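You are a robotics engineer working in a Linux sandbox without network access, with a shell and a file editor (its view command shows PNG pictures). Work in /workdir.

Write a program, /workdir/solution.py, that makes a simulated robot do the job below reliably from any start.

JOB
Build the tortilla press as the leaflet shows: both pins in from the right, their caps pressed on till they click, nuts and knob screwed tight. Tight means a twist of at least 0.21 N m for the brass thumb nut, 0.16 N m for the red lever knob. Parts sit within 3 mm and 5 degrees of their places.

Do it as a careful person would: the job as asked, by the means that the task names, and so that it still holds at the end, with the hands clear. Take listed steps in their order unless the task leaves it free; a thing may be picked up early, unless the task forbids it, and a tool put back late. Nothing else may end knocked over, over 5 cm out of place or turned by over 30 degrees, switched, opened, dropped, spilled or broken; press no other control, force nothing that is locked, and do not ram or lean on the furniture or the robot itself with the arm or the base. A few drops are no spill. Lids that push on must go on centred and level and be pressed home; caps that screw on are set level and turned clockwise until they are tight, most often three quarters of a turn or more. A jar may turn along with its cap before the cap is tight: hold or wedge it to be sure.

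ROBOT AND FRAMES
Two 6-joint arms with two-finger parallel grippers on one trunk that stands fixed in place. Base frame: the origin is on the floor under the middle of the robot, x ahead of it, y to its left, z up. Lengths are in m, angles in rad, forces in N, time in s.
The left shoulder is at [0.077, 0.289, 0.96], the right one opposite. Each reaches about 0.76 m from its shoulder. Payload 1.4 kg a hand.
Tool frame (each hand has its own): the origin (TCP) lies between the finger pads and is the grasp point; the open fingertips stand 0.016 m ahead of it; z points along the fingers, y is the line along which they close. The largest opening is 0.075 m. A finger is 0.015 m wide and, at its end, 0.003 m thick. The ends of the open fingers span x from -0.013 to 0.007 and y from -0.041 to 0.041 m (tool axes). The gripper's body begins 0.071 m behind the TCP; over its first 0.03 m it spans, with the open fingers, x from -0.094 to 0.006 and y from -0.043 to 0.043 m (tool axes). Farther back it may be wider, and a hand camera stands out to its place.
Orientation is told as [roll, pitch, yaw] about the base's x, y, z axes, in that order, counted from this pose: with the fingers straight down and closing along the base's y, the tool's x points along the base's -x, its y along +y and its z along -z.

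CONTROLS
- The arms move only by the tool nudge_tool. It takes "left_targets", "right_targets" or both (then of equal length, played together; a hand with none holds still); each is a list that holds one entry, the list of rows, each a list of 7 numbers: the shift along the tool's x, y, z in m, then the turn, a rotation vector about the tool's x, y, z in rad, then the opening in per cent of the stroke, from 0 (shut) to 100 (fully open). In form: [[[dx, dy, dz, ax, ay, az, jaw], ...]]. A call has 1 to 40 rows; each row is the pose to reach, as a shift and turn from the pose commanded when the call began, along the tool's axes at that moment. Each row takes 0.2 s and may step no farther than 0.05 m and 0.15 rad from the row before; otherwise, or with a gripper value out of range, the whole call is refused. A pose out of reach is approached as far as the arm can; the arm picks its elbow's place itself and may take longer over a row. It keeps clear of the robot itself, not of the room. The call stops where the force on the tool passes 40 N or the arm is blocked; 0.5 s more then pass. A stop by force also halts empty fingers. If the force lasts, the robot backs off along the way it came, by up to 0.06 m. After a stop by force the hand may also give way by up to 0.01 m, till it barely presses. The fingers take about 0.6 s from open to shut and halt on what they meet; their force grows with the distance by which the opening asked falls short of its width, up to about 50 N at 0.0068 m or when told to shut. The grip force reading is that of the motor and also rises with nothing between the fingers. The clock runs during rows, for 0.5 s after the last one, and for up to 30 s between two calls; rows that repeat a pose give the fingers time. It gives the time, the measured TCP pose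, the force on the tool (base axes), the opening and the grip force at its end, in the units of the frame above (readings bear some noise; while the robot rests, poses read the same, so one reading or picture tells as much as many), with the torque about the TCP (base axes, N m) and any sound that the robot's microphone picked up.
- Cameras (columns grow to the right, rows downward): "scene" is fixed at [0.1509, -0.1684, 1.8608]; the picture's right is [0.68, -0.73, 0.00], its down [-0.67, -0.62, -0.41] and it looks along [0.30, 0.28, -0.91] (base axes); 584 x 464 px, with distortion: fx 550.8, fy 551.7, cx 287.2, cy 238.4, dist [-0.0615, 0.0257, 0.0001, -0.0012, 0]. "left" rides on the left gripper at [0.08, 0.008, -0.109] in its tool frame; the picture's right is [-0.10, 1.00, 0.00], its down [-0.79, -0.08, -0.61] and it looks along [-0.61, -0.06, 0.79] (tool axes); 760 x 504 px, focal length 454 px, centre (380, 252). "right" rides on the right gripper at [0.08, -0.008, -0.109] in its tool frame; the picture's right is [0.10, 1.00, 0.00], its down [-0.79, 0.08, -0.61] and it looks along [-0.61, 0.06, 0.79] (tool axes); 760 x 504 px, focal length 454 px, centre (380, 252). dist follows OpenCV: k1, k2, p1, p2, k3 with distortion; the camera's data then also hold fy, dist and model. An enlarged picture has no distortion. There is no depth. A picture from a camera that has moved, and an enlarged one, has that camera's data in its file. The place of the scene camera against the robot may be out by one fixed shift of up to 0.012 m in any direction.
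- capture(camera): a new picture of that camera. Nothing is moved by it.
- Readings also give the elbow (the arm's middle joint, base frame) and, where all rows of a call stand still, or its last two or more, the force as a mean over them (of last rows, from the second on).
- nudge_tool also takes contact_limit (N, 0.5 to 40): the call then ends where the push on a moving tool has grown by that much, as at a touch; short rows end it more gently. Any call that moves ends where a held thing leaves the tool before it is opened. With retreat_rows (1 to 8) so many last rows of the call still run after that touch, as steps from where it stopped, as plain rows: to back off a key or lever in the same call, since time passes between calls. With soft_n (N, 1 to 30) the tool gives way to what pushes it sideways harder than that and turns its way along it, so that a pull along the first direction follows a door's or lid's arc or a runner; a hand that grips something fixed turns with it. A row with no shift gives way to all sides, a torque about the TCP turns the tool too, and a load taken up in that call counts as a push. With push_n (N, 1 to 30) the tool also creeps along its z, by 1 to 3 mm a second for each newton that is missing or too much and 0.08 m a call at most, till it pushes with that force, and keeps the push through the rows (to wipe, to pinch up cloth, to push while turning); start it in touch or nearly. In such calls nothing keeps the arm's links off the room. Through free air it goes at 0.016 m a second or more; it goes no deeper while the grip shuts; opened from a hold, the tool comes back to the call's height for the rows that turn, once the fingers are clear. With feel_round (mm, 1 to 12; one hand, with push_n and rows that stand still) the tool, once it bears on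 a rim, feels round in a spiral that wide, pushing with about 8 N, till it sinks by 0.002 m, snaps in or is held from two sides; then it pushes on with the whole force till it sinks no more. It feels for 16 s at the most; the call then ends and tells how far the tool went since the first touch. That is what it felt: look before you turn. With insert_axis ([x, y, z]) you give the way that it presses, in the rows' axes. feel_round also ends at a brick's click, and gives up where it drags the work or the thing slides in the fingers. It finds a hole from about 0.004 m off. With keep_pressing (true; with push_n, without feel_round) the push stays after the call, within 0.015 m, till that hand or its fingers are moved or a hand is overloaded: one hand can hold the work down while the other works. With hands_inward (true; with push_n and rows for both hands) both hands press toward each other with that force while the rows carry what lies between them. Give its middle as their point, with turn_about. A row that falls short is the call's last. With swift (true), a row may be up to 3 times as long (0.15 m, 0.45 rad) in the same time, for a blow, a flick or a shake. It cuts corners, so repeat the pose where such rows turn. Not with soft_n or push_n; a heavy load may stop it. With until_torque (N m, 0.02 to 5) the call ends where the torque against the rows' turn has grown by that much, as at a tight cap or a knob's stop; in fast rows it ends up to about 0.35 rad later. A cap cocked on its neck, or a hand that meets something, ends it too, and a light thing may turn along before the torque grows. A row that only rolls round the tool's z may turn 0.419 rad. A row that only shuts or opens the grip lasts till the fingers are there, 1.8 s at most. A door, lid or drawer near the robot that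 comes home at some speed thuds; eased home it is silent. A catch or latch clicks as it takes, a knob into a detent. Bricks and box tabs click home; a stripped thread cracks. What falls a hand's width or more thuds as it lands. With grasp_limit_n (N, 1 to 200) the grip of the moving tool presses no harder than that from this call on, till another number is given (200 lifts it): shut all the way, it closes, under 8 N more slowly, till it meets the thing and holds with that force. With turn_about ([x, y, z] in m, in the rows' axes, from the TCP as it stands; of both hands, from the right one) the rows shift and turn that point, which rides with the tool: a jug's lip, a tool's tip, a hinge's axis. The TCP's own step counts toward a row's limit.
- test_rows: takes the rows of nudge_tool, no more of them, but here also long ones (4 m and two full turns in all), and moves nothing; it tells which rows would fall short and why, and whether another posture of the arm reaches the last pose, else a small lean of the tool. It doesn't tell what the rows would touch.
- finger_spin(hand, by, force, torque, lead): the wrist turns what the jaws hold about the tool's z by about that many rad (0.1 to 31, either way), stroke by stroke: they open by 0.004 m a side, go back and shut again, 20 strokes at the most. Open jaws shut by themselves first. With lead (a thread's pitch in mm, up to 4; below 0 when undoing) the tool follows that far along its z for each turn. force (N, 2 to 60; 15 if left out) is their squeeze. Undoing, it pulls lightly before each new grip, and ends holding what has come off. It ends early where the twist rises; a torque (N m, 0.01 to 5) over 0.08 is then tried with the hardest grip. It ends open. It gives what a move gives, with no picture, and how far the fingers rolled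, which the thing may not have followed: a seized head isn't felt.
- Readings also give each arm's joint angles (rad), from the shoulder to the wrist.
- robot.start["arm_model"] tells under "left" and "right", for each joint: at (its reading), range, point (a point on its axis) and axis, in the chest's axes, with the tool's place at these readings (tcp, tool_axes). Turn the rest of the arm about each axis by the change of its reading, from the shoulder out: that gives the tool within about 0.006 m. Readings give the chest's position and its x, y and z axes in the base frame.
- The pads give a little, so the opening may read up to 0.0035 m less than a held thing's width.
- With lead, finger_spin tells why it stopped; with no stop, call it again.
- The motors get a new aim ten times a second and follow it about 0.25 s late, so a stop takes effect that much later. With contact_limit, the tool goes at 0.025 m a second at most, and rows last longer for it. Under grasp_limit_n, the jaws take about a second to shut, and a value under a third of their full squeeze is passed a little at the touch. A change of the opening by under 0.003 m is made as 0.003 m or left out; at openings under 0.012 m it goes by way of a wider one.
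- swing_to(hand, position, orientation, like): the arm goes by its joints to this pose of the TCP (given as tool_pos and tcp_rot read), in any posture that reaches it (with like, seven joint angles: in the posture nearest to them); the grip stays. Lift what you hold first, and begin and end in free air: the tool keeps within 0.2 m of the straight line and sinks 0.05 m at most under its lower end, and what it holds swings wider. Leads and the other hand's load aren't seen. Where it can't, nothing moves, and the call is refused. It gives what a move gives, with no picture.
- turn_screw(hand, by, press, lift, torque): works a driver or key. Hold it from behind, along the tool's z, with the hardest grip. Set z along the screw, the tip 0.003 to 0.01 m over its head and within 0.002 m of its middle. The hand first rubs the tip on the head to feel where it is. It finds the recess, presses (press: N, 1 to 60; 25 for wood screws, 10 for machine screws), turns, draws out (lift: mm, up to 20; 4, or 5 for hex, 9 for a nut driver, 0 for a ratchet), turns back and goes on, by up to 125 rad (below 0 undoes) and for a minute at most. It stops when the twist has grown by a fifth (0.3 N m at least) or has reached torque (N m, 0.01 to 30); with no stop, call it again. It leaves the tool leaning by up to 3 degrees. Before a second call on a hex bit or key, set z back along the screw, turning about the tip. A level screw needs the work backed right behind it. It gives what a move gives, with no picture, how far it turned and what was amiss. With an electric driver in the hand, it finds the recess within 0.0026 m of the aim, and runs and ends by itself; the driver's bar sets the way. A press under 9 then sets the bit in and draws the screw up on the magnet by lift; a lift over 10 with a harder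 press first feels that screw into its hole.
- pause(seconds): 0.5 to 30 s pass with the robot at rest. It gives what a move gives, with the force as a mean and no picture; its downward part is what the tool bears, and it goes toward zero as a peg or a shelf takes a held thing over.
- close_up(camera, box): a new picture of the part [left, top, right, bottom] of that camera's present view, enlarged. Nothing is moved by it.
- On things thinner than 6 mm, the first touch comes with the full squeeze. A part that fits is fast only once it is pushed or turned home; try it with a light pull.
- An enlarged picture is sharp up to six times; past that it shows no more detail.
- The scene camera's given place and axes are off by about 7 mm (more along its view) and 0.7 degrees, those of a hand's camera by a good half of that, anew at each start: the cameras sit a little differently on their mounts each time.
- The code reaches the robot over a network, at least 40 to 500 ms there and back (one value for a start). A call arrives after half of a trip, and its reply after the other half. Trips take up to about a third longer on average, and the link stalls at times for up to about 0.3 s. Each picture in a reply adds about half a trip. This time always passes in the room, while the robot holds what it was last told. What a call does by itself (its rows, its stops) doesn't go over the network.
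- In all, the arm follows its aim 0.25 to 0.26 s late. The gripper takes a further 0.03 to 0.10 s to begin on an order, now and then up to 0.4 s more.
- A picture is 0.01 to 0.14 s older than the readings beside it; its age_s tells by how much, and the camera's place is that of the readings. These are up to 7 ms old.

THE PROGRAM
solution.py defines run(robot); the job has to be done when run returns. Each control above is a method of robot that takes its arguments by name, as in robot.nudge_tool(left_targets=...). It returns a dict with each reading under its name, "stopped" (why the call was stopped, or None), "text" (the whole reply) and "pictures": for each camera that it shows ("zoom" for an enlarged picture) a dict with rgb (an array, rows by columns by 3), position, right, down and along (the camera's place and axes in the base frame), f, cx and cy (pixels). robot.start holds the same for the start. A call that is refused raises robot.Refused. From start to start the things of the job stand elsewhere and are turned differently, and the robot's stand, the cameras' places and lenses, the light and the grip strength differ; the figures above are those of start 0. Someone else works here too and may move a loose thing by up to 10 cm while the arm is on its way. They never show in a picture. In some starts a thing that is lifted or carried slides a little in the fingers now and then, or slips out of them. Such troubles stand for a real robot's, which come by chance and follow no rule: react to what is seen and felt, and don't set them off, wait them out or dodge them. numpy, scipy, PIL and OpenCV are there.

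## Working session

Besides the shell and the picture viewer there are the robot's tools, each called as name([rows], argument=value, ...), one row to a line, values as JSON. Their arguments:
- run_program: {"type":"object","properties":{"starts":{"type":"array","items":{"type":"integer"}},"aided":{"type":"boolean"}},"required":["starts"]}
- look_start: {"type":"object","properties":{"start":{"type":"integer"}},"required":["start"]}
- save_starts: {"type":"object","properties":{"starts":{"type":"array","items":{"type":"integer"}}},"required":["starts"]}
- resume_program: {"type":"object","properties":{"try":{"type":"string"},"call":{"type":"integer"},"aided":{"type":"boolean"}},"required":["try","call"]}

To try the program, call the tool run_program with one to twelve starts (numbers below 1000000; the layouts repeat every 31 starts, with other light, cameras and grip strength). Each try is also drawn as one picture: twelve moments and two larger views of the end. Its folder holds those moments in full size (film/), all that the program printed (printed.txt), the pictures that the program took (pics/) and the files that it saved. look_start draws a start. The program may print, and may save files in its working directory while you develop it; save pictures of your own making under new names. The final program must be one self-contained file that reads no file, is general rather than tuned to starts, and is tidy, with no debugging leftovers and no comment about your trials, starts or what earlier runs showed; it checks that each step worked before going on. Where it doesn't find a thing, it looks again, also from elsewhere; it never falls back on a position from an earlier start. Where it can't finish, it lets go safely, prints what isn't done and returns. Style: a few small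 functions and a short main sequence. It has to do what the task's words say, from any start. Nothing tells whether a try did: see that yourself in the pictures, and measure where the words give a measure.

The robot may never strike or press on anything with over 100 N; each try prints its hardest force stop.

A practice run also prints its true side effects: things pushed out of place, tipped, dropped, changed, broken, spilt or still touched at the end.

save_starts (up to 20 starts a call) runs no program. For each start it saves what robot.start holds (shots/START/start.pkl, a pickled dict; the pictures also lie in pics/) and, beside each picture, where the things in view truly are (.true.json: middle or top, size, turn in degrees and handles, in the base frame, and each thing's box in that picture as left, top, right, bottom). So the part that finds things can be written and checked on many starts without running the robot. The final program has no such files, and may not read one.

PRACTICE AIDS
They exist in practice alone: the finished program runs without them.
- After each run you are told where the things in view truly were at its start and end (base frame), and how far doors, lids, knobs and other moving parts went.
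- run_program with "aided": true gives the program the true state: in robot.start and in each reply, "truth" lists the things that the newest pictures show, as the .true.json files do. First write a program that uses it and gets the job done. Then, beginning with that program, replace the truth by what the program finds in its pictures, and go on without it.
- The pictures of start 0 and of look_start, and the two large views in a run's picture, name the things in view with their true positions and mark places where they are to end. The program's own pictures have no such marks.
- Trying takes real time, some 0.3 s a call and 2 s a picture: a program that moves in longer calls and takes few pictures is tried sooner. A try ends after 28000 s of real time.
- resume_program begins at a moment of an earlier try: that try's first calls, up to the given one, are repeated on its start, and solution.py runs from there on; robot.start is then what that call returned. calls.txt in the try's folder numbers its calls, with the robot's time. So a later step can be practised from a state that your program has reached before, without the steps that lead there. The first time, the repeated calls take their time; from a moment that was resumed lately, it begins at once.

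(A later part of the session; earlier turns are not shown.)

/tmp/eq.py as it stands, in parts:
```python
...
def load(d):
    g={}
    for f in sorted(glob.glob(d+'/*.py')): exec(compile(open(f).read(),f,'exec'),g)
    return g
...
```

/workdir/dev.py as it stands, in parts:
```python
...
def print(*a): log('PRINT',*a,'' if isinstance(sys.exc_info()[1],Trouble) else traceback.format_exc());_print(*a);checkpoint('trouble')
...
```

run_program(starts=[16,17,18,19,20,21,22,23,24,25,26,27])

```text
start 16: the program ran to its end; ended at 4628 s after 1729 calls; force stops 0; side effects: none; picture: runs/033_start16/film.png
truly, at the start (base frame, m): press base middle [0.532, 0.043, 0.772], turned -86.0 degrees; pressing plate middle [0.542, 0.249, 0.774], turned -91.0 degrees; pressure block middle [0.356, 0.278, 0.759], turned 78.0 degrees; lever fork middle [0.605, -0.22, 0.795], turned -90.0 degrees; press lever middle [0.543, 0.452, 0.763], turned -91.0 degrees; long pin middle [0.515, -0.231, 0.764], turned 0.0 degrees; short pin middle [0.455, -0.171, 0.764], turned 0.0 degrees; red pin cap middle [0.454, -0.26, 0.757], turned 180.0 degrees; red pin cap middle [0.454, -0.315, 0.757], turned 180.0 degrees; brass thumb nut middle [0.352, -0.105, 0.758], turned -107.0 degrees; brass thumb nut middle [0.335, -0.24, 0.75], turned -65.0 degrees; red lever knob middle [0.363, -0.336, 0.765], turned 117.0 degrees; black prep board middle [0.5, -0.23, 0.752], turned -90.0 degrees; blue prep board middle [0.5, 0.294, 0.744], turned -91.0 degrees
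truly, at the end (base frame, m): press base middle [0.528, 0.047, 0.772], turned -88.0 degrees; pressing plate middle [0.55, 0.048, 0.796], turned -88.0 degrees; pressure block middle [0.562, 0.048, 0.821], turned -88.0 degrees; lever fork middle [0.426, 0.044, 0.817], turned -88.0 degrees; press lever middle [0.545, 0.047, 0.852], turned -89.0 degrees; long pin middle [0.632, 0.05, 0.781], turned -178.0 degrees; short pin middle [0.426, 0.043, 0.844], turned 2.0 degrees; red pin cap middle [0.628, 0.149, 0.781], turned -178.0 degrees; red pin cap middle [0.425, 0.087, 0.844], turned -178.0 degrees; brass thumb nut middle [0.424, 0.111, 0.792], turned -157.0 degrees; brass thumb nut middle [0.429, -0.025, 0.792], turned -8.0 degrees; blue prep board middle [0.5, 0.294, 0.744], turned -91.0 degrees
long pin: the long pin is not home
long pin: the long pin is not home
long pin: the long pin is not home
second nut: the fingers have lost the second nut
second nut: the fingers have lost the second nut
second nut: the fingers have lost the second nut
knob: the right arm was stopped
knob: the knob was not found
knob: the knob was not found
knob: the knob was not found
knob: the knob was not found
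knob: the knob was not found
knob: the knob was not found
knob: the knob was not found
knob: the knob was not found
Stopped: the knob could not be fitted. Not done: knob
calls 1729 time 4628.1 cpu 671

start 17: the program ran to its end; ended at 4196 s after 1410 calls; force stops 0; side effects: none; picture: runs/033_start17/film.png
truly, at the start (base frame, m): press base middle [0.531, 0.024, 0.772], turned -81.0 degrees; pressing plate middle [0.6, 0.278, 0.774], turned -91.0 degrees; pressure block middle [0.405, 0.277, 0.759], turned -90.0 degrees; lever fork middle [0.731, -0.224, 0.793], turned -173.0 degrees; press lever middle [0.559, 0.419, 0.768], turned -91.0 degrees; long pin middle [0.565, -0.231, 0.764], turned 0.0 degrees; short pin middle [0.505, -0.171, 0.764], turned 0.0 degrees; red pin cap middle [0.504, -0.26, 0.757], turned 180.0 degrees; red pin cap middle [0.504, -0.315, 0.757], turned 180.0 degrees; brass thumb nut middle [0.444, -0.116, 0.758], turned 33.0 degrees; brass thumb nut middle [0.44, -0.215, 0.758], turned -90.0 degrees; red lever knob middle [0.46, -0.281, 0.765], turned 128.0 degrees; black prep board middle [0.55, -0.23, 0.752], turned -90.0 degrees; blue prep board middle [0.557, 0.324, 0.744], turned -91.0 degrees
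truly, at the end (base frame, m): press base middle [0.528, 0.023, 0.772], turned -82.0 degrees; pressing plate middle [0.55, 0.026, 0.796], turned -82.0 degrees; pressure block middle [0.563, 0.027, 0.821], turned -85.0 degrees; lever fork middle [0.429, 0.008, 0.817], turned -82.0 degrees; press lever middle [0.547, 0.024, 0.852], turned -82.0 degrees; long pin middle [0.631, 0.037, 0.781], turned -172.0 degrees; short pin middle [0.43, 0.006, 0.844], turned -172.0 degrees; red pin cap middle [0.617, 0.135, 0.781], turned 8.0 degrees; red pin cap middle [0.423, 0.05, 0.844], turned -172.0 degrees; brass thumb nut middle [0.437, -0.059, 0.792], turned -28.0 degrees; brass thumb nut middle [0.418, 0.076, 0.792], turned -122.0 degrees; red lever knob middle [0.656, 0.039, 0.879], turned -86.0 degrees
plate: the left arm was stopped
first nut: the left arm was stopped
calls 1410 time 4195.9 cpu 331

start 18: the program ran to its end; ended at 4314 s after 1527 calls; force stops 0; side effects: none; picture: runs/033_start18/film.png
truly, at the start (base frame, m): press base middle [0.472, 0.08, 0.772], turned -89.0 degrees; pressing plate middle [0.484, 0.305, 0.774], turned -89.0 degrees; pressure block middle [0.316, 0.297, 0.759], turned -109.0 degrees; lever fork middle [0.555, -0.134, 0.795], turned 106.0 degrees; press lever middle [0.473, 0.433, 0.768], turned -91.0 degrees; long pin middle [0.465, -0.181, 0.764], turned 0.0 degrees; short pin middle [0.405, -0.121, 0.764], turned 0.0 degrees; red pin cap middle [0.404, -0.21, 0.757], turned 180.0 degrees; red pin cap middle [0.404, -0.265, 0.757], turned 180.0 degrees; brass thumb nut middle [0.352, -0.041, 0.75], turned 12.0 degrees; brass thumb nut middle [0.278, -0.119, 0.752], turned 99.0 degrees;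 red lever knob middle [0.316, -0.228, 0.765], turned 41.0 degrees; black prep board middle [0.45, -0.18, 0.752], turned -90.0 degrees; blue prep board middle [0.44, 0.349, 0.744], turned -89.0 degrees
truly, at the end (base frame, m): press base middle [0.468, 0.079, 0.772], turned -89.0 degrees; pressing plate middle [0.49, 0.08, 0.796], turned -89.0 degrees; pressure block middle [0.504, 0.08, 0.821], turned 92.0 degrees; lever fork middle [0.367, 0.076, 0.817], turned -89.0 degrees; press lever middle [0.485, 0.078, 0.852], turned -89.0 degrees; long pin middle [0.572, 0.08, 0.781], turned -179.0 degrees; short pin middle [0.366, 0.074, 0.844], turned 1.0 degrees; red pin cap middle [0.366, 0.117, 0.844], turned 1.0 degrees; red pin cap middle [0.569, 0.179, 0.781], turned -179.0 degrees; brass thumb nut middle [0.365, 0.145, 0.792], turned -157.0 degrees; brass thumb nut middle [0.368, 0.009, 0.792], turned -53.0 degrees; red lever knob middle [0.595, 0.081, 0.879], turned -124.0 degrees; blue prep board middle [0.44, 0.349, 0.744], turned -89.0 degrees; red peg middle [0.36, -0.765, 0.748], turned -6.0 degrees
second nut: the right hand is held up by something
second nut: the second nut is not where it was
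second nut: the fingers have lost the second nut
calls 1527 time 4314.1 cpu 422

start 19: the program ran to its end; ended at 3558 s after 1392 calls; force stops 0; side effects: none; picture: runs/033_start19/film.png
truly, at the start (base frame, m): press base middle [0.477, 0.07, 0.772], turned -88.0 degrees; pressing plate middle [0.493, 0.305, 0.774], turned -90.0 degrees; pressure block middle [0.291, 0.326, 0.758], turned 154.0 degrees; lever fork middle [0.579, -0.168, 0.795], turned -3.0 degrees; press lever middle [0.388, 0.433, 0.768], turned -95.0 degrees; long pin middle [0.466, -0.181, 0.764], turned 0.0 degrees; short pin middle [0.405, -0.121, 0.764], turned 0.0 degrees; red pin cap middle [0.404, -0.21, 0.757], turned 180.0 degrees; red pin cap middle [0.404, -0.265, 0.757], turned 180.0 degrees; brass thumb nut middle [0.269, -0.098, 0.753], turned 92.0 degrees; brass thumb nut middle [0.311, -0.184, 0.758], turned -146.0 degrees; red lever knob middle [0.311, -0.265, 0.765], turned -24.0 degrees; black prep board middle [0.45, -0.18, 0.752], turned -90.0 degrees; blue prep board middle [0.45, 0.35, 0.744], turned -90.0 degrees
truly, at the end (base frame, m): press base middle [0.475, 0.068, 0.772], turned -87.0 degrees; pressing plate middle [0.497, 0.069, 0.796], turned -88.0 degrees; pressure block middle [0.51, 0.069, 0.821], turned -88.0 degrees; lever fork middle [0.374, 0.063, 0.817], turned -87.0 degrees; press lever middle [0.493, 0.068, 0.852], turned -88.0 degrees; long pin middle [0.578, 0.072, 0.781], turned -178.0 degrees; short pin middle [0.374, 0.062, 0.844], turned -177.0 degrees; red pin cap middle [0.372, 0.106, 0.844], turned -177.0 degrees; red pin cap middle [0.574, 0.171, 0.781], turned -178.0 degrees; brass thumb nut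 middle [0.376, -0.004, 0.792], turned -103.0 degrees; brass thumb nut middle [0.37, 0.132, 0.792], turned 154.0 degrees; red lever knob middle [0.602, 0.072, 0.879], turned -110.0 degrees; blue prep board middle [0.448, 0.35, 0.744], turned -90.0 degrees; red peg middle [0.36, -0.765, 0.748], turned -6.0 degrees
calls 1392 time 3558.0 cpu 401

start 20: the program ran to its end; ended at 3337 s after 1318 calls; force stops 0; side effects: none; picture: runs/033_start20/film.png
truly, at the start (base frame, m): press base middle [0.527, 0.23, 0.772], turned -90.0 degrees; pressing plate middle [0.524, 0.447, 0.774], turned -94.0 degrees; pressure block middle [0.364, 0.461, 0.759], turned -5.0 degrees; lever fork middle [0.592, 0.001, 0.795], turned -115.0 degrees; press lever middle [0.49, 0.59, 0.768], turned -94.0 degrees; long pin middle [0.504, -0.036, 0.764], turned 3.0 degrees; short pin middle [0.442, 0.021, 0.764], turned 3.0 degrees; red pin cap middle [0.445, -0.068, 0.757], turned -177.0 degrees; red pin cap middle [0.447, -0.123, 0.757], turned -177.0 degrees; brass thumb nut middle [0.342, 0.104, 0.753], turned 9.0 degrees; brass thumb nut middle [0.343, 0.005, 0.758], turned 46.0 degrees; red lever knob middle [0.382, -0.111, 0.769], turned -87.0 degrees; black prep board middle [0.489, -0.036, 0.752], turned -87.0 degrees; blue prep board middle [0.483, 0.495, 0.744], turned -94.0 degrees
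truly, at the end (base frame, m): press base middle [0.526, 0.23, 0.772], turned -91.0 degrees; pressing plate middle [0.548, 0.229, 0.796], turned -90.0 degrees; pressure block middle [0.561, 0.229, 0.821], turned -90.0 degrees; lever fork middle [0.424, 0.23, 0.817], turned -91.0 degrees; press lever middle [0.542, 0.23, 0.852], turned -90.0 degrees; long pin middle [0.629, 0.227, 0.781], turned 179.0 degrees; short pin middle [0.423, 0.229, 0.844], turned 179.0 degrees; red pin cap middle [0.63, 0.326, 0.781], turned 179.0 degrees; red pin cap middle [0.424, 0.273, 0.844], turned 179.0 degrees; brass thumb nut middle [0.423, 0.163, 0.792], turned -46.0 degrees; brass thumb nut middle [0.425, 0.299, 0.792], turned 62.0 degrees; red lever knob middle [0.651, 0.23, 0.879], turned -40.0 degrees; red peg middle [0.41, -0.615, 0.748], turned -6.0 degrees; blue prep board middle [0.483, 0.495, 0.744], turned -94.0 degrees; green peg middle [0.415, -0.67, 0.748], turned 5.0 degrees; pink peg middle [0.4, -0.725, 0.748], turned -2.0 degrees
calls 1318 time 3337.2 cpu 264

start 21: the program ran to its end; ended at 3186 s after 1303 calls; force stops 0; side effects: none; picture: runs/033_start21/film.png
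truly, at the start (base frame, m): press base middle [0.484, 0.248, 0.772], turned -89.0 degrees; pressing plate middle [0.543, 0.455, 0.774], turned -90.0 degrees; pressure block middle [0.379, 0.48, 0.759], turned 162.0 degrees; lever fork middle [0.597, -0.026, 0.795], turned -89.0 degrees; press lever middle [0.449, 0.634, 0.768], turned -88.0 degrees; long pin middle [0.508, -0.039, 0.764], turned 1.0 degrees; short pin middle [0.447, 0.02, 0.764], turned 1.0 degrees; red pin cap middle [0.447, -0.069, 0.757], turned -179.0 degrees; red pin cap middle [0.448, -0.124, 0.757], turned -179.0 degrees; brass thumb nut middle [0.366, 0.085, 0.758], turned -37.0 degrees; brass thumb nut middle [0.382, -0.025, 0.758], turned -89.0 degrees; red lever knob middle [0.384, -0.11, 0.769], turned -89.0 degrees; red peg middle [0.41, -0.615, 0.748], turned -6.0 degrees; green peg middle [0.415, -0.67, 0.748], turned 5.0 degrees; blue prep board middle [0.5, 0.5, 0.744], turned -90.0 degrees; blue tin middle [0.56, -0.655, 0.765], turned 90.0 degrees
truly, at the end (base frame, m): press base middle [0.486, 0.251, 0.772], turned -90.0 degrees; pressing plate middle [0.508, 0.251, 0.796], turned -90.0 degrees; pressure block middle [0.521, 0.251, 0.821], turned -89.0 degrees; lever fork middle [0.385, 0.251, 0.817], turned -90.0 degrees; press lever middle [0.505, 0.249, 0.852], turned -91.0 degrees; long pin middle [0.589, 0.247, 0.781], turned 180.0 degrees; short pin middle [0.386, 0.249, 0.844], turned 180.0 degrees; red pin cap middle [0.59, 0.346, 0.781], turned 180.0 degrees; red pin cap middle [0.386, 0.293, 0.845], turned 180.0 degrees; brass thumb nut middle [0.385, 0.319, 0.792], turned 155.0 degrees; brass thumb nut middle [0.385, 0.183, 0.792], turned -46.0 degrees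; red lever knob middle [0.615, 0.248, 0.879], turned -46.0 degrees; red peg middle [0.41, -0.615, 0.748], turned -6.0 degrees; blue prep board middle [0.5, 0.5, 0.744], turned -90.0 degrees; green peg middle [0.415, -0.67, 0.748], turned 5.0 degrees; pink peg middle [0.4, -0.725, 0.748], turned -2.0 degrees
long pin: the long pin is not home
calls 1303 time 3185.5 cpu 257

start 22: the program ran to its end; ended at 3735 s after 1415 calls; force stops 0; side effects: none; picture: runs/033_start22/film.png
truly, at the start (base frame, m): press base middle [0.51, 0.08, 0.772], turned -90.0 degrees; pressing plate middle [0.54, 0.29, 0.774], turned -91.0 degrees; pressure block middle [0.353, 0.229, 0.759], turned 75.0 degrees; lever fork middle [0.605, -0.17, 0.795], turned -90.0 degrees; press lever middle [0.499, 0.431, 0.768], turned -91.0 degrees; long pin middle [0.515, -0.181, 0.764], turned 0.0 degrees; short pin middle [0.455, -0.121, 0.764], turned 0.0 degrees; red pin cap middle [0.454, -0.21, 0.757], turned 180.0 degrees; red pin cap middle [0.454, -0.265, 0.757], turned 180.0 degrees; brass thumb nut middle [0.399, -0.04, 0.75], turned -91.0 degrees; brass thumb nut middle [0.38, -0.147, 0.758], turned 29.0 degrees; red lever knob middle [0.415, -0.279, 0.765], turned 2.0 degrees; black prep board middle [0.5, -0.18, 0.752], turned -90.0 degrees; blue prep board middle [0.497, 0.336, 0.744], turned -91.0 degrees
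truly, at the end (base frame, m): press base middle [0.51, 0.08, 0.772], turned -90.0 degrees; pressing plate middle [0.532, 0.08, 0.796], turned -90.0 degrees; pressure block middle [0.546, 0.08, 0.821], turned 92.0 degrees; lever fork middle [0.408, 0.08, 0.817], turned -90.0 degrees; press lever middle [0.527, 0.081, 0.852], turned -90.0 degrees; long pin middle [0.614, 0.08, 0.781], turned -180.0 degrees; short pin middle [0.408, 0.078, 0.844], turned 180.0 degrees; red pin cap middle [0.408, 0.121, 0.844], turned 180.0 degrees; red pin cap middle [0.614, 0.179, 0.781], turned -180.0 degrees; brass thumb nut middle [0.408, 0.148, 0.792], turned 157.0 degrees; brass thumb nut middle [0.409, 0.012, 0.792], turned 83.0 degrees; red lever knob middle [0.636, 0.081, 0.879], turned -105.0 degrees; blue prep board middle [0.497, 0.336, 0.744], turned -91.0 degrees; red peg middle [0.41, -0.765, 0.748], turned -6.0 degrees
long pin: the right hand is held up by something
knob: the right arm was stopped
calls 1415 time 3735.1 cpu 340

start 23: the program ran to its end; ended at 3815 s after 1480 calls; force stops 0; side effects: none; picture: runs/033_start23/film.png
truly, at the start (base frame, m): press base middle [0.433, 0.036, 0.772], turned -93.0 degrees; pressing plate middle [0.462, 0.246, 0.774], turned 89.0 degrees; pressure block middle [0.288, 0.252, 0.759], turned -24.0 degrees; lever fork middle [0.555, -0.22, 0.795], turned -90.0 degrees; press lever middle [0.427, 0.42, 0.768], turned -89.0 degrees; long pin middle [0.465, -0.231, 0.764], turned 0.0 degrees; short pin middle [0.405, -0.171, 0.764], turned 0.0 degrees; red pin cap middle [0.404, -0.26, 0.757], turned 180.0 degrees; red pin cap middle [0.404, -0.315, 0.757], turned 180.0 degrees; brass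 thumb nut middle [0.36, -0.104, 0.758], turned 25.0 degrees; brass thumb nut middle [0.284, -0.19, 0.752], turned -84.0 degrees; red lever knob middle [0.336, -0.324, 0.765], turned 7.0 degrees; black prep board middle [0.45, -0.23, 0.752], turned -90.0 degrees; blue prep board middle [0.429, 0.325, 0.744], turned -89.0 degrees
truly, at the end (base frame, m): press base middle [0.433, 0.039, 0.772], turned -96.0 degrees; pressing plate middle [0.454, 0.037, 0.796], turned -96.0 degrees; pressure block middle [0.467, 0.035, 0.821], turned -97.0 degrees; lever fork middle [0.331, 0.049, 0.817], turned -95.0 degrees; press lever middle [0.451, 0.037, 0.852], turned -96.0 degrees; long pin middle [0.536, 0.028, 0.781], turned 174.0 degrees; short pin middle [0.332, 0.046, 0.844], turned -6.0 degrees; red pin cap middle [0.336, 0.09, 0.844], turned 174.0 degrees; red pin cap middle [0.546, 0.126, 0.781], turned -6.0 degrees; brass thumb nut middle [0.338, 0.117, 0.792], turned -49.0 degrees; brass thumb nut middle [0.325, -0.018, 0.792], turned -179.0 degrees; red lever knob middle [0.559, 0.026, 0.879], turned -124.0 degrees; blue prep board middle [0.429, 0.325, 0.744], turned -89.0 degrees; black prep board middle [0.45, -0.23, 0.752], turned -90.0 degrees
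plate: the plate is not home
second nut: no grasp brings the second nut to its place
lever: the lever is not where it was
calls 1480 time 3814.6 cpu 461

start 24: the program ran to its end; ended at 3413 s after 1298 calls; force stops 0; side effects: none; picture: runs/033_start24/film.png
truly, at the start (base frame, m): press base middle [0.405, 0.23, 0.772], turned -82.0 degrees; pressing plate middle [0.437, 0.459, 0.774], turned -3.0 degrees; pressure block middle [0.308, 0.413, 0.759], turned -167.0 degrees; lever fork middle [0.505, -0.02, 0.795], turned -90.0 degrees; press lever middle [0.409, 0.608, 0.768], turned -91.0 degrees; long pin middle [0.415, -0.031, 0.764], turned 0.0 degrees; short pin middle [0.355, 0.029, 0.764], turned 0.0 degrees; red pin cap middle [0.354, -0.06, 0.757], turned 180.0 degrees; red pin cap middle [0.354, -0.115, 0.757], turned 180.0 degrees; brass thumb nut middle [0.242, 0.15, 0.75], turned 87.0 degrees; brass thumb nut middle [0.268, -0.034, 0.758], turned -35.0 degrees; red lever knob middle [0.251, -0.103, 0.765], turned -157.0 degrees; black prep board middle [0.4, -0.03, 0.752], turned -90.0 degrees; blue prep board middle [0.407, 0.513, 0.744], turned -91.0 degrees; press leaflet middle [0.705, 0.246, 0.873], turned -97.0 degrees
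truly, at the end (base frame, m): press base middle [0.406, 0.231, 0.772], turned -83.0 degrees; pressing plate middle [0.427, 0.235, 0.796], turned -83.0 degrees; pressure block middle [0.439, 0.236, 0.821], turned 99.0 degrees; lever fork middle [0.306, 0.218, 0.817], turned -83.0 degrees; press lever middle [0.423, 0.233, 0.852], turned -83.0 degrees; long pin middle [0.508, 0.244, 0.781], turned -173.0 degrees; short pin middle [0.306, 0.216, 0.844], turned -173.0 degrees; red pin cap middle [0.496, 0.342, 0.781], turned -173.0 degrees; red pin cap middle [0.3, 0.259, 0.844], turned -173.0 degrees; brass thumb nut middle [0.314, 0.151, 0.792], turned 48.0 degrees; brass thumb nut middle [0.297, 0.286, 0.792], turned -25.0 degrees; red lever knob middle [0.532, 0.247, 0.879], turned 137.0 degrees; red peg middle [0.31, -0.615, 0.748], turned -6.0 degrees; blue prep board middle [0.407, 0.513, 0.744], turned -91.0 degrees; green peg middle [0.315, -0.67, 0.748], turned 5.0 degrees; blue tin middle [0.46, -0.655, 0.765], turned 90.0 degrees
long pin: the long pin is not home
calls 1298 time 3412.7 cpu 294

start 25: the program ran to its end; ended at 5096 s after 1752 calls; force stops 0; side effects: none; picture: runs/033_start25/film.png
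truly, at the start (base frame, m): press base middle [0.461, 0.092, 0.772], turned -89.0 degrees; pressing plate middle [0.543, 0.305, 0.774], turned -90.0 degrees; pressure block middle [0.413, 0.308, 0.759], turned -167.0 degrees; lever fork middle [0.603, -0.124, 0.795], turned -78.0 degrees; press lever middle [0.489, 0.478, 0.768], turned -62.0 degrees; long pin middle [0.509, -0.19, 0.764], turned -3.0 degrees; short pin middle [0.453, -0.127, 0.764], turned -3.0 degrees; red pin cap middle [0.447, -0.216, 0.757], turned 177.0 degrees; red pin cap middle [0.444, -0.271, 0.757], turned 177.0 degrees; brass thumb nut middle [0.379, -0.054, 0.758], turned 57.0 degrees; brass thumb nut middle [0.402, -0.193, 0.758], turned -46.0 degrees; red lever knob middle [0.388, -0.293, 0.765], turned -90.0 degrees; blue prep board middle [0.5, 0.35, 0.744], turned -90.0 degrees; black prep board middle [0.494, -0.188, 0.752], turned -93.0 degrees; red peg middle [0.41, -0.765, 0.748], turned -6.0 degrees
truly, at the end (base frame, m): press base middle [0.458, 0.09, 0.772], turned -89.0 degrees; pressing plate middle [0.479, 0.091, 0.796], turned -89.0 degrees; pressure block middle [0.493, 0.092, 0.821], turned 92.0 degrees; lever fork middle [0.355, 0.088, 0.817], turned -89.0 degrees; press lever middle [0.475, 0.091, 0.852], turned -89.0 degrees; long pin middle [0.561, 0.092, 0.781], turned -179.0 degrees; short pin middle [0.356, 0.086, 0.844], turned -179.0 degrees; red pin cap middle [0.559, 0.191, 0.781], turned -179.0 degrees; red pin cap middle [0.355, 0.13, 0.844], turned -179.0 degrees; brass thumb nut middle [0.357, 0.02, 0.792], turned 54.0 degrees; brass thumb nut middle [0.355, 0.156, 0.792], turned -93.0 degrees; red lever knob middle [0.177, -0.059, 0.068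], turned -132.0 degrees; blue prep board middle [0.5, 0.35, 0.744], turned -90.0 degrees; red peg middle [0.41, -0.765, 0.748], turned -6.0 degrees
plate: the left arm was stopped
second cap: the fingers missed the second cap
knob: the knob is not where it was
knob: the knob was not found
knob: the knob was not found
knob: the knob was not found
knob: the knob was not found
knob: the knob was not found
knob: the knob was not found
knob: the knob was not found
knob: the knob was not found
Stopped: the knob could not be fitted. Not done: knob
calls 1752 time 5095.6 cpu 723

start 26: the program ran to its end; ended at 6493 s after 2802 calls; force stops 0; side effects: none; picture: runs/033_start26/film.png
truly, at the start (base frame, m): press base middle [0.51, 0.08, 0.772], turned -90.0 degrees; pressing plate middle [0.536, 0.278, 0.774], turned -79.0 degrees; pressure block middle [0.373, 0.248, 0.759], turned 142.0 degrees; lever fork middle [0.601, -0.146, 0.795], turned -118.0 degrees; press lever middle [0.501, 0.438, 0.768], turned -96.0 degrees; long pin middle [0.515, -0.181, 0.764], turned 0.0 degrees; short pin middle [0.455, -0.121, 0.764], turned 0.0 degrees; red pin cap middle [0.454, -0.21, 0.757], turned 180.0 degrees; red pin cap middle [0.454, -0.265, 0.757], turned 180.0 degrees; brass thumb nut middle [0.345, 0.032, 0.75], turned -151.0 degrees; brass thumb nut middle [0.386, -0.133, 0.758], turned 176.0 degrees; red lever knob middle [0.336, -0.283, 0.757], turned -113.0 degrees; black prep board middle [0.5, -0.18, 0.752], turned -90.0 degrees; blue prep board middle [0.49, 0.344, 0.744], turned -96.0 degrees
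truly, at the end (base frame, m): press base middle [0.507, 0.077, 0.772], turned -90.0 degrees; pressing plate middle [0.529, 0.078, 0.796], turned -90.0 degrees; pressure block middle [0.543, 0.078, 0.821], turned 87.0 degrees; lever fork middle [0.406, 0.078, 0.817], turned -90.0 degrees; press lever middle [0.525, 0.077, 0.852], turned -90.0 degrees; long pin middle [0.611, 0.076, 0.781], turned 180.0 degrees; short pin middle [0.406, 0.077, 0.844], turned 180.0 degrees; red pin cap middle [0.407, 0.121, 0.844], turned 179.0 degrees; red pin cap middle [0.611, 0.175, 0.781], turned 180.0 degrees; brass thumb nut middle [0.405, 0.01, 0.792], turned -159.0 degrees; brass thumb nut middle [0.406, 0.146, 0.792], turned 135.0 degrees; red lever knob middle [0.634, 0.077, 0.879], turned -177.0 degrees; blue prep board middle [0.49, 0.344, 0.744], turned -96.0 degrees; red peg middle [0.41, -0.765, 0.748], turned -6.0 degrees
long pin: the long pin is not home
first cap: the second cap could not be brought to another place
second nut: there is no room to turn the second nut
calls 2802 time 6492.9 cpu 594

start 27: the program ran to its end; ended at 3698 s after 1453 calls; force stops 0; side effects: none; picture: runs/033_start27/film.png
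truly, at the start (base frame, m): press base middle [0.517, 0.181, 0.772], turned -101.0 degrees; pressing plate middle [0.54, 0.409, 0.774], turned -88.0 degrees; pressure block middle [0.368, 0.404, 0.759], turned 43.0 degrees; lever fork middle [0.627, -0.069, 0.795], turned 103.0 degrees; press lever middle [0.492, 0.547, 0.768], turned -88.0 degrees; long pin middle [0.515, -0.081, 0.764], turned 0.0 degrees; short pin middle [0.455, -0.021, 0.764], turned 0.0 degrees; red pin cap middle [0.454, -0.11, 0.757], turned 180.0 degrees; red pin cap middle [0.454, -0.165, 0.757], turned 180.0 degrees; brass thumb nut middle [0.409, 0.026, 0.758], turned 38.0 degrees; brass thumb nut middle [0.387, -0.048, 0.758], turned -124.0 degrees; red lever knob middle [0.372, -0.185, 0.765], turned -83.0 degrees; red peg middle [0.41, -0.665, 0.748], turned -6.0 degrees; black prep board middle [0.5, -0.08, 0.752], turned -90.0 degrees; green peg middle [0.415, -0.72, 0.748], turned 5.0 degrees; blue prep board middle [0.495, 0.452, 0.744], turned -88.0 degrees
truly, at the end (base frame, m): press base middle [0.518, 0.181, 0.772], turned -101.0 degrees; pressing plate middle [0.539, 0.177, 0.796], turned -101.0 degrees; pressure block middle [0.552, 0.175, 0.821], turned 78.0 degrees; lever fork middle [0.419, 0.201, 0.817], turned -101.0 degrees; press lever middle [0.534, 0.177, 0.852], turned -102.0 degrees; long pin middle [0.619, 0.16, 0.781], turned 169.0 degrees; short pin middle [0.418, 0.199, 0.844], turned -11.0 degrees; red pin cap middle [0.638, 0.257, 0.781], turned 169.0 degrees; red pin cap middle [0.426, 0.242, 0.844], turned -11.0 degrees; brass thumb nut middle [0.405, 0.134, 0.792], turned 32.0 degrees; brass thumb nut middle [0.431, 0.267, 0.792], turned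 -152.0 degrees; red lever knob middle [0.641, 0.155, 0.879], turned -159.0 degrees; blue prep board middle [0.495, 0.452, 0.744], turned -88.0 degrees; red peg middle [0.41, -0.665, 0.748], turned -6.0 degrees; green peg middle [0.415, -0.72, 0.748], turned 5.0 degrees; pink peg middle [0.4, -0.775, 0.748], turned -2.0 degrees
lever: the lever is not home
calls 1453 time 3697.4 cpu 285
```

```bash
cd /workdir; ls runs/033_start16 | grep -v "^p[0-9]" | head -50; cat tr.sh; grep -n "PRINT\|checkpoint" runs/033_start16/trace.txt | cut -c1-150; grep -n "PRINT\|checkpoint" runs/033_start25/trace.txt | cut -c1-150
```

```text
calls.pkl
calls.txt
cp_1054.pkl
cp_1104.pkl
cp_1195.pkl
cp_1309.pkl
cp_1326.pkl
cp_1378.pkl
cp_1428.pkl
cp_1478.pkl
cp_1528.pkl
cp_1577.pkl
cp_1627.pkl
cp_1678.pkl
cp_1728.pkl
cp_1729.pkl
cp_207.pkl
cp_21.pkl
cp_233.pkl
cp_261.pkl
cp_291.pkl
cp_443.pkl
cp_510.pkl
cp_561.pkl
cp_72.pkl
cp_779.pkl
cp_851.pkl
cp_938.pkl
cp_998.pkl
film
film.png
looks.pkl
pics
printed.txt
solution.py
trace.txt
#!/bin/bash
# tr.sh RUN FROM TO [grep -v pattern]
awk -v a=$2 -v b=$3 '($1~/^[0-9]+$/ && $1>=a && $1<=b) || /^[A-Za-z<].*(Error|Trouble)/' /workdir/runs/$1*/trace.txt | grep -v -E "${4:-^$}" | sed -e 's/true tilt/t/; s/  */ /g; s/, /,/g; s/ cpu [0-9]*//; s/ None//; s/nudge //' | cut -c1-${W:-150}
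38:  21   62.3 == checkpoint do_step
151:  72  184.2 == checkpoint do_step
419: 207  425.6  PRINT long pin: the long pin is not home 
420: 207  425.6  == checkpoint trouble
488: 233  505.8  PRINT long pin: the long pin is not home 
489: 233  505.8  == checkpoint trouble
559: 261  586.0  PRINT long pin: the long pin is not home 
560: 261  586.0  == checkpoint trouble
633: 291  669.0 == checkpoint do_step
955: 443  992.7 == checkpoint do_step
1085: 510 1114.6 == checkpoint do_step
1214: 561 1208.4 == checkpoint do_step
1771: 779 1908.2 == checkpoint do_step
1948: 851 2121.9  PRINT second nut: the fingers have lost the second nut 
1949: 851 2121.9  == checkpoint trouble
2160: 938 2439.3  PRINT second nut: the fingers have lost the second nut 
2161: 938 2439.3  == checkpoint trouble
2329: 998 2623.1  PRINT second nut: the fingers have lost the second nut 
2330: 998 2623.1  == checkpoint trouble
2490:1054 2777.1 == checkpoint do_step
2614:1104 2881.3 == checkpoint do_step
2829:1195 3051.5 == checkpoint do_step
3094:1309 3256.4 == checkpoint do_step
3140:1326 3298.7  PRINT knob: the right arm was stopped 
3141:1326 3298.7  == checkpoint trouble
3263:1378 3468.2  PRINT knob: the knob was not found 
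3264:1378 3468.2  == checkpoint trouble
3380:1428 3619.4  PRINT knob: the knob was not found 
3381:1428 3619.4  == checkpoint trouble
3500:1478 3788.0  PRINT knob: the knob was not found 
3501:1478 3788.0  == checkpoint trouble
3623:1528 3948.7  PRINT knob: the knob was not found 
3624:1528 3948.7  == checkpoint trouble
3743:1577 4103.9  PRINT knob: the knob was not found 
3744:1577 4103.9  == checkpoint trouble
3864:1627 4270.9  PRINT knob: the knob was not found 
3865:1627 4270.9  == checkpoint trouble
3987:1678 4453.0  PRINT knob: the knob was not found 
3988:1678 4453.0  == checkpoint trouble
4108:1728 4623.7  PRINT knob: the knob was not found 
4109:1728 4623.7  == checkpoint trouble
4112:1728 4623.7 PRINT Stopped: the knob could not be fitted. Not done: knob 
4113:1728 4623.7 == checkpoint trouble
4117:1729 4628.1 == checkpoint end
4118:1729 4628.1 PRINT calls 1729 time 4628.1 cpu 671 NoneType: None
4120:1729 4628.1 == checkpoint trouble
36:  20   58.6 == checkpoint do_step
80:  35  114.6  PRINT plate: the left arm was stopped 
81:  35  114.6  == checkpoint trouble
217:  94  248.5 == checkpoint do_step
479: 215  488.3 == checkpoint do_step
721: 323  726.2 == checkpoint do_step
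831: 365  823.9 == checkpoint do_step
944: 405  922.9 == checkpoint do_step
1559: 640 1578.6 == checkpoint do_step
2095: 850 2259.6 == checkpoint do_step
2217: 897 2356.1 == checkpoint do_step
2383: 953 2483.8 == checkpoint do_step
2433: 968 2528.5  PRINT second cap: the fingers missed the second cap 
2434: 968 2528.5  == checkpoint trouble
2759:1105 2830.4 == checkpoint do_step
2939:1182 2989.9  PRINT knob: the knob is not where it was 
2940:1182 2989.9  == checkpoint trouble
3118:1262 3280.4  PRINT knob: the knob was not found 
3119:1262 3280.4  == checkpoint trouble
3380:1366 3636.2  PRINT knob: the knob was not found 
3381:1366 3636.2  == checkpoint trouble
3676:1490 4111.8  PRINT knob: the knob was not found 
3677:1490 4111.8  == checkpoint trouble
3800:1546 4325.6  PRINT knob: the knob was not found 
3801:1546 4325.6  == checkpoint trouble
3920:1597 4504.6  PRINT knob: the knob was not found 
3921:1597 4504.6  == checkpoint trouble
4039:1648 4692.8  PRINT knob: the knob was not found 
4040:1648 4692.8  == checkpoint trouble
4162:1699 4879.6  PRINT knob: the knob was not found 
4163:1699 4879.6  == checkpoint trouble
4288:1751 5086.4  PRINT knob: the knob was not found 
4289:1751 5086.4  == checkpoint trouble
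4292:1751 5086.4 PRINT Stopped: the knob could not be fitted. Not done: knob 
4293:1751 5086.4 == checkpoint trouble
4297:1752 5095.6 == checkpoint end
4298:1752 5095.6 PRINT calls 1752 time 5095.6 cpu 723 NoneType: None
4300:1752 5095.6 == checkpoint trouble
```

View /workdir/runs/033_start16/film.png

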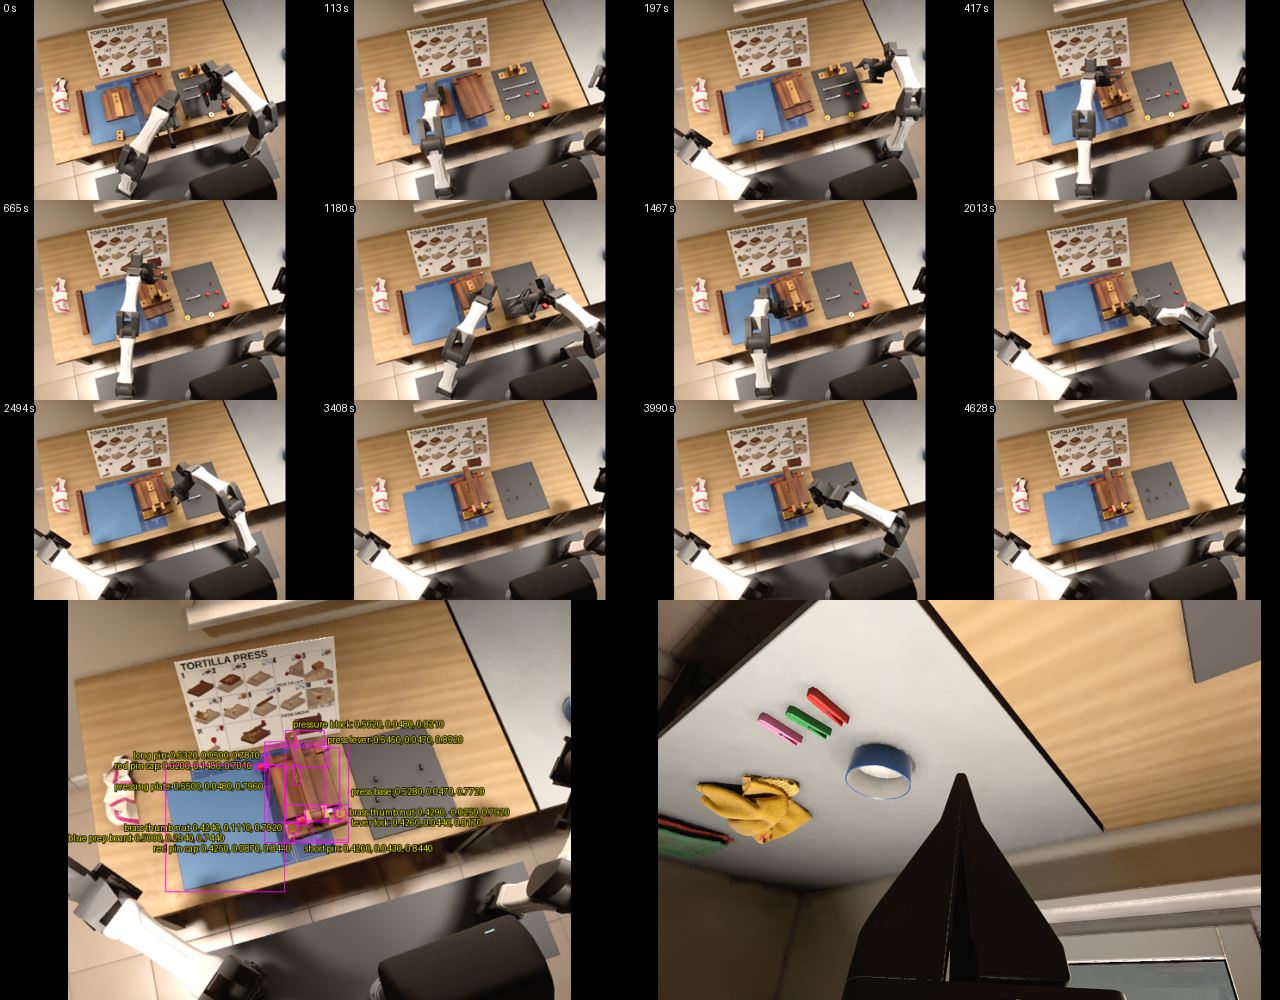

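View /workdir/runs/033_start25/film.png

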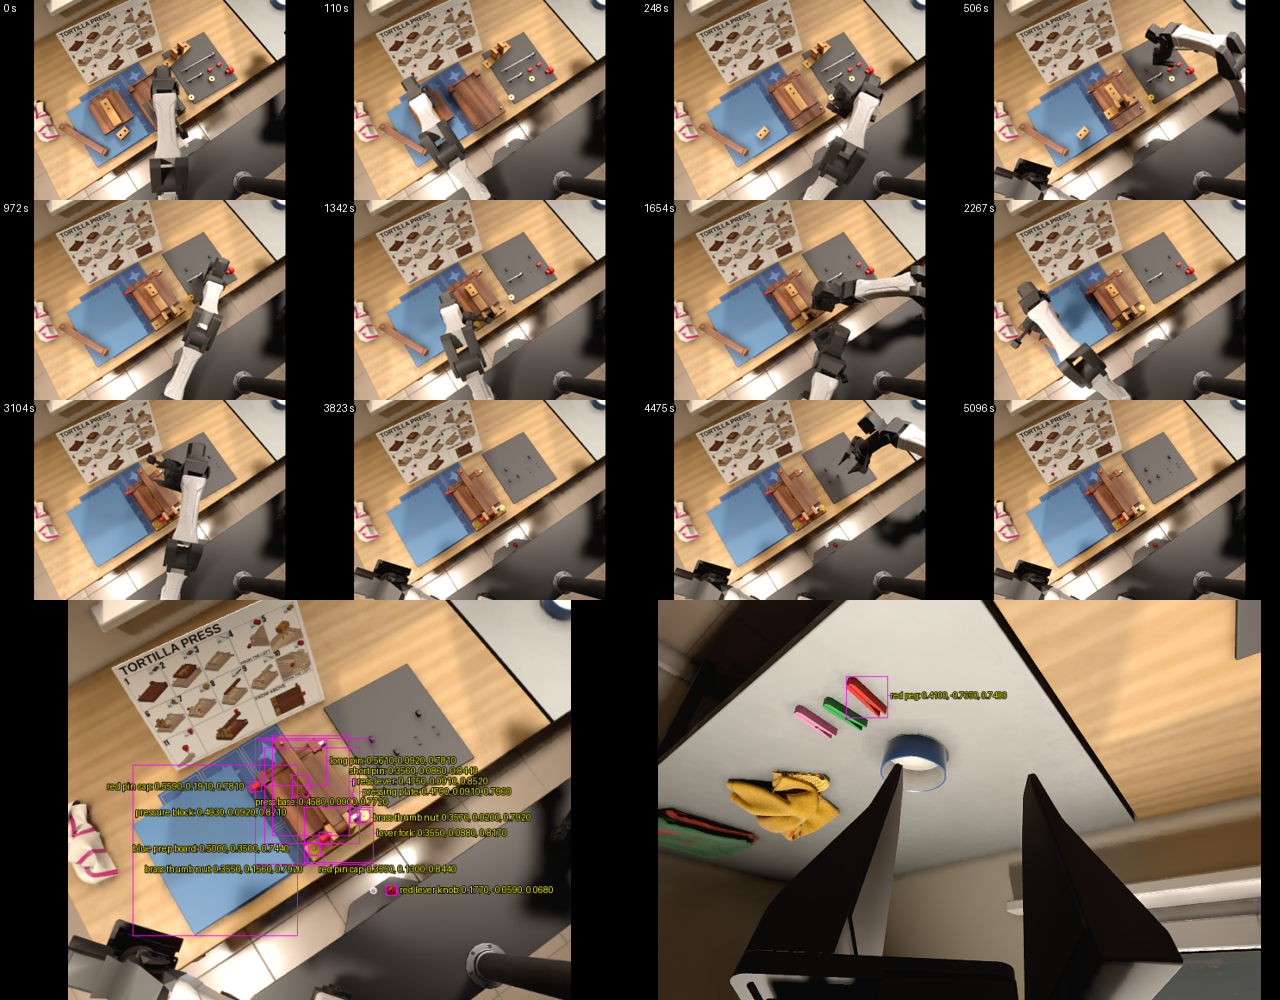

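```bash
cd /workdir; W=200 ./tr.sh 033_start16 1309 1334 'see . (base|plate|block|fork|first|second|long|short|lever)'; echo; python - <<'EOF'
import pickle
c=pickle.load(open('/workdir/runs/033_start16/calls.pkl','rb'))
for n,name,k,r in c:
    if 1322<=n<=1327 and name=='nudge_tool': print(n,r['stopped'],r['text'][-900:],'\n')
EOF
```

```text
1309 3256.4 NOT l base n39 sh0.70 m0.29 [ 1.6 1.7 -0.9] [ 0.2 -0.2 -0.0] 
1309 3256.4 < inspect True
1309 3256.4 < verify offset [ 0.0 -0.1 -0.0] turn [ 0.0 -0.0 0.0]
1309 3256.4 < do_step offset [ 0.0 -0.1 -0.0] turn [ 0.0 -0.0 0.0]
1309 3256.4 == checkpoint do_step
1309 3256.4 > do_step seat of knob
1309 3256.4 > screw_on seat of knob
1309 3256.4 > place_part seat of knob
1309 3256.4 > fetch knob
1309 3256.4 > locate knob
1309 3256.4 > inspect knob
1309 3256.4 > park left
1310 3264.7 . l 37 w33.8 g0.1 F[0.1,0.17,-0.07] T[-0.02,-0.01,0.0] 
1311 3270.0 . r 22 w34.5 g0.0 F[-1.06,-0.56,0.1] T[0.02,-0.02,0.01] 
1312 3270.0 > recheck right knob
1312 3270.0 < recheck True
1312 3270.0 see r knob n95 sh0.75 m0.68 [-0.3 -0.1 0.2] [-0.1 0.1 0.0] 
1312 3270.0 > park left
1313 3277.9 . r 32 w34.5 g0.0 F[-1.08,0.39,0.2] T[-0.04,0.03,-0.05] 
1314 3277.9 > recheck right knob
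1314 3277.9 < recheck False
1314 3277.9 see r knob n135 sh0.76 m0.72 [-0.8 0.7 -1.7] [-0.8 1.1 0.0] 
1314 3277.9 < inspect True
1314 3277.9 > make_room knob [,,]
1314 3277.9 > plan_fetch knob [station(left),station(right)]
1314 3277.9 < plan_fetch [[[station(right),station(right)],]]
1314 3277.9 < make_room [[[station(right),station(right)],]]
1314 3277.9 > pick_up knob station(right)
1314 3277.9 > take_hold right knob
1314 3277.9 > park left
1315 3286.0 . r 33 w49.5 g0.0 F[0.33,0.1,-0.38] T[0.0,0.03,0.03] 
1316 3286.0 see r knob n101 sh0.72 m0.62 [ 0.0 -0.2 0.3] [-0.1 0.2 0.0] 
1317 3287.4 . r 3 w49.5 g0.1 F[0.3,0.4,0.1] T[-0.02,-0.01,-0.01] 
1318 3288.3 . r 2 w49.5 g0.1 F[-0.1,1.3,0.0] T[0.0,-0.01,-0.02] 
1319 3289.3 . r 2 w49.5 g0.1 F[0.1,0.3,-0.8] T[0.0,0.0,-0.02] 
1319 3289.3 settled 0.7
1320 3289.3 see r knob n99 sh0.73 m0.65 [ 0.3 -0.3 -0.1] [-0.1 0.3 0.0] 
1321 3290.4 . r 2 w49.5 g0.1 F[-0.4,-0.3,1.2] T[0.04,0.0,0.01] 
1321 3290.4 settled 1.2
1322 3291.8 . r 4 w32.0 g55.8 F[-0.91,-0.11,2.45] T[0.01,0.03,-0.01] 
1323 3293.0 . r 3 w32.0 g56.0 F[0.8,-0.1,-0.9] T[-0.01,-0.03,-0.02] 
1324 3294.3 . r 4 w32.0 g56.1 F[-0.7,0.6,-0.6] T[0.0,-0.01,-0.02] 
1324 3294.3 < fetch station(right)
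1324 3294.3 > carry station(right)
1325 3294.3 see r knob n60 sh0.75 m0.65 [ 0.7 -0.5 0.2] [-0.8 2.7 -0.0] 
1326 3298.7 . r 40 w0.0 g43.3 F[-1.7,-0.3,0.2] T[0.0,0.03,0.02] STOP stopped in row 16 (right hand): the held thing left the tool; the commanded pose is now the measured one heard: thud stopped in row
1326 3298.7 < carry TROUBLE the right arm was stopped
1326 3298.7 < place_part TROUBLE the right arm was stopped
1326 3298.7 < screw_on TROUBLE the right arm was stopped
1326 3298.7 PRINT knob: the right arm was stopped 
1326 3298.7 == checkpoint trouble
1326 3298.7 > free_hands seat of knob
1326 3298.7 > locate base
1326 3298.7 > inspect base
1326 3298.7 > park right
1327 3299.5 . swing r w0.0 g42.9 F[0.3,-0.6,0.0] T[-0.03,0.03,-0.01] 
1328 3305.5 . r 27 w0.0 g42.9 F[-0.53,0.55,-1.14] T[-0.03,0.02,-0.01] 
1329 3306.7 . swing l w33.8 g0.2 F[-0.7,0.4,-0.7] T[0.01,0.01,0.0] 
1330 3312.1 . l 24 w33.8 g0.1 F[-1.08,-0.04,-0.47] T[0.0,0.03,-0.03] 
1331 3312.1 > park right
1332 3320.8 . l 37 w33.8 g0.1 F[0.04,-0.08,0.5] T[0.01,0.02,0.02] 
1333 3320.8 < inspect True
1333 3320.8 > locate knob
1333 3320.8 > hunt knob
1333 3320.8 > park left
1334 3328.2 . l 33 w33.8 g0.1 F[0.51,0.48,0.39] T[0.0,-0.03,-0.02] 

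1322 None time: 3291.8
left_tool_pos: [0.2768, 0.4955, 1.0714]
left_tcp_rot: [0.061, -0.417, 0.625]
left_contact_force: [0.2, -0.1, -0.3]
left_mean force: [0.13, 0.08, 0.0]
left_wrist_torque: [0.0, 0.01, -0.05]
left_grip_width: 0.0338
left_gripper_force: 0.1
left_joint angles: [-0.707, -0.089, 0.0, 1.555, 1.255, 1.599, -0.077]
left_elbow: [0.0569, 0.2979, 1.2229]
right_tool_pos: [0.3558, -0.3261, 0.7692]
right_tcp_rot: [-0.084, 0.576, 2.003]
right_contact_force: [-1.2, -1.0, 2.7]
right_mean force: [-0.91, -0.11, 2.45]
right_wrist_torque: [0.01, 0.03, -0.01]
right_grip_width: 0.032
right_gripper_force: 55.8
right_joint angles: [0.349, 0.489, 0.0, 2.531, -0.03, 2.135, -1.724]
right_elbow: [0.195, -0.2511, 1.1929]
right joints allow a turn about the tool's z of: [4.014, -0.175]
chest position: [-0.0, 0.0, 0.96]
chest axes: [[1.0, 0.0, 0.0], [0.0, 1.0, 0.0], [0.0, 0.0, 1.0]] 

1323 None time: 3293.0
left_tool_pos: [0.2768, 0.4955, 1.0715]
left_tcp_rot: [0.061, -0.417, 0.625]
left_contact_force: [-0.6, 0.3, 0.2]
left_wrist_torque: [0.0, 0.02, -0.01]
left_grip_width: 0.0338
left_gripper_force: 0.0
left_joint angles: [-0.707, -0.089, 0.0, 1.555, 1.255, 1.599, -0.077]
left_elbow: [0.0569, 0.2979, 1.2229]
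right_tool_pos: [0.3558, -0.3265, 0.7805]
right_tcp_rot: [-0.082, 0.576, 2.003]
right_contact_force: [0.8, -0.1, -0.9]
right_wrist_torque: [-0.01, -0.03, -0.02]
right_grip_width: 0.032
right_gripper_force: 56.0
right_joint angles: [0.347, 0.435, 0.0, 2.529, 0.026, 2.135, -1.724]
right_elbow: [0.1832, -0.255, 1.199]
right joints allow a turn about the tool's z of: [4.014, -0.175]
chest position: [-0.0, 0.0, 0.96]
chest axes: [[1.0, 0.0, 0.0], [0.0, 1.0, 0.0], [0.0, 0.0, 1.0]] 

1324 None time: 3294.3
left_tool_pos: [0.2768, 0.4955, 1.0715]
left_tcp_rot: [0.061, -0.417, 0.625]
left_contact_force: [-0.3, 0.6, 0.6]
left_wrist_torque: [0.0, -0.01, 0.0]
left_grip_width: 0.0338
left_gripper_force: 0.1
left_joint angles: [-0.707, -0.091, 0.0, 1.555, 1.255, 1.599, -0.077]
left_elbow: [0.0569, 0.2979, 1.2229]
right_tool_pos: [0.3565, -0.3261, 0.8024]
right_tcp_rot: [-0.081, 0.576, 2.006]
right_contact_force: [-0.7, 0.6, -0.6]
right_wrist_torque: [0.0, -0.01, -0.02]
right_grip_width: 0.032
right_gripper_force: 56.1
right_joint angles: [0.347, 0.34, 0.0, 2.517, 0.136, 2.135, -1.724]
right_elbow: [0.1608, -0.263, 1.209]
right joints allow a turn about the tool's z of: [4.014, -0.175]
chest position: [-0.0, 0.0, 0.96]
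chest axes: [[1.0, 0.0, 0.0], [0.0, 1.0, 0.0], [0.0, 0.0, 1.0]] 

1326 stopped in row 16 (right hand): the held thing left the tool; the commanded pose is now the measured one eft_tool_pos: [0.2767, 0.4955, 1.0715]
left_tcp_rot: [0.061, -0.417, 0.625]
left_contact_force: [0.2, 0.3, -0.3]
left_wrist_torque: [-0.07, -0.01, -0.02]
left_grip_width: 0.0338
left_gripper_force: 0.1
left_joint angles: [-0.707, -0.091, 0.0, 1.555, 1.255, 1.599, -0.077]
left_elbow: [0.0569, 0.2979, 1.2229]
right_tool_pos: [0.5431, -0.2331, 0.9359]
right_tcp_rot: [-0.89, -0.246, 1.222]
right_contact_force: [-1.7, -0.3, 0.2]
right_wrist_torque: [0.0, 0.03, 0.02]
right_grip_width: 0.0
right_gripper_force: 43.3
right_joint angles: [0.333, 0.337, 0.0, 1.934, 0.017, 1.951, -0.944]
right_elbow: [0.1619, -0.265, 1.2088]
right joints allow a turn about the tool's z of: [3.142, -1.047]
chest position: [-0.0, 0.0, 0.96]
chest axes: [[1.0, 0.0, 0.0], [0.0, 1.0, 0.0], [0.0, 0.0, 1.0]]
heard: thud
stopped in row 16 (right hand): the held thing left the tool; the commanded pose is now the measured one 
```

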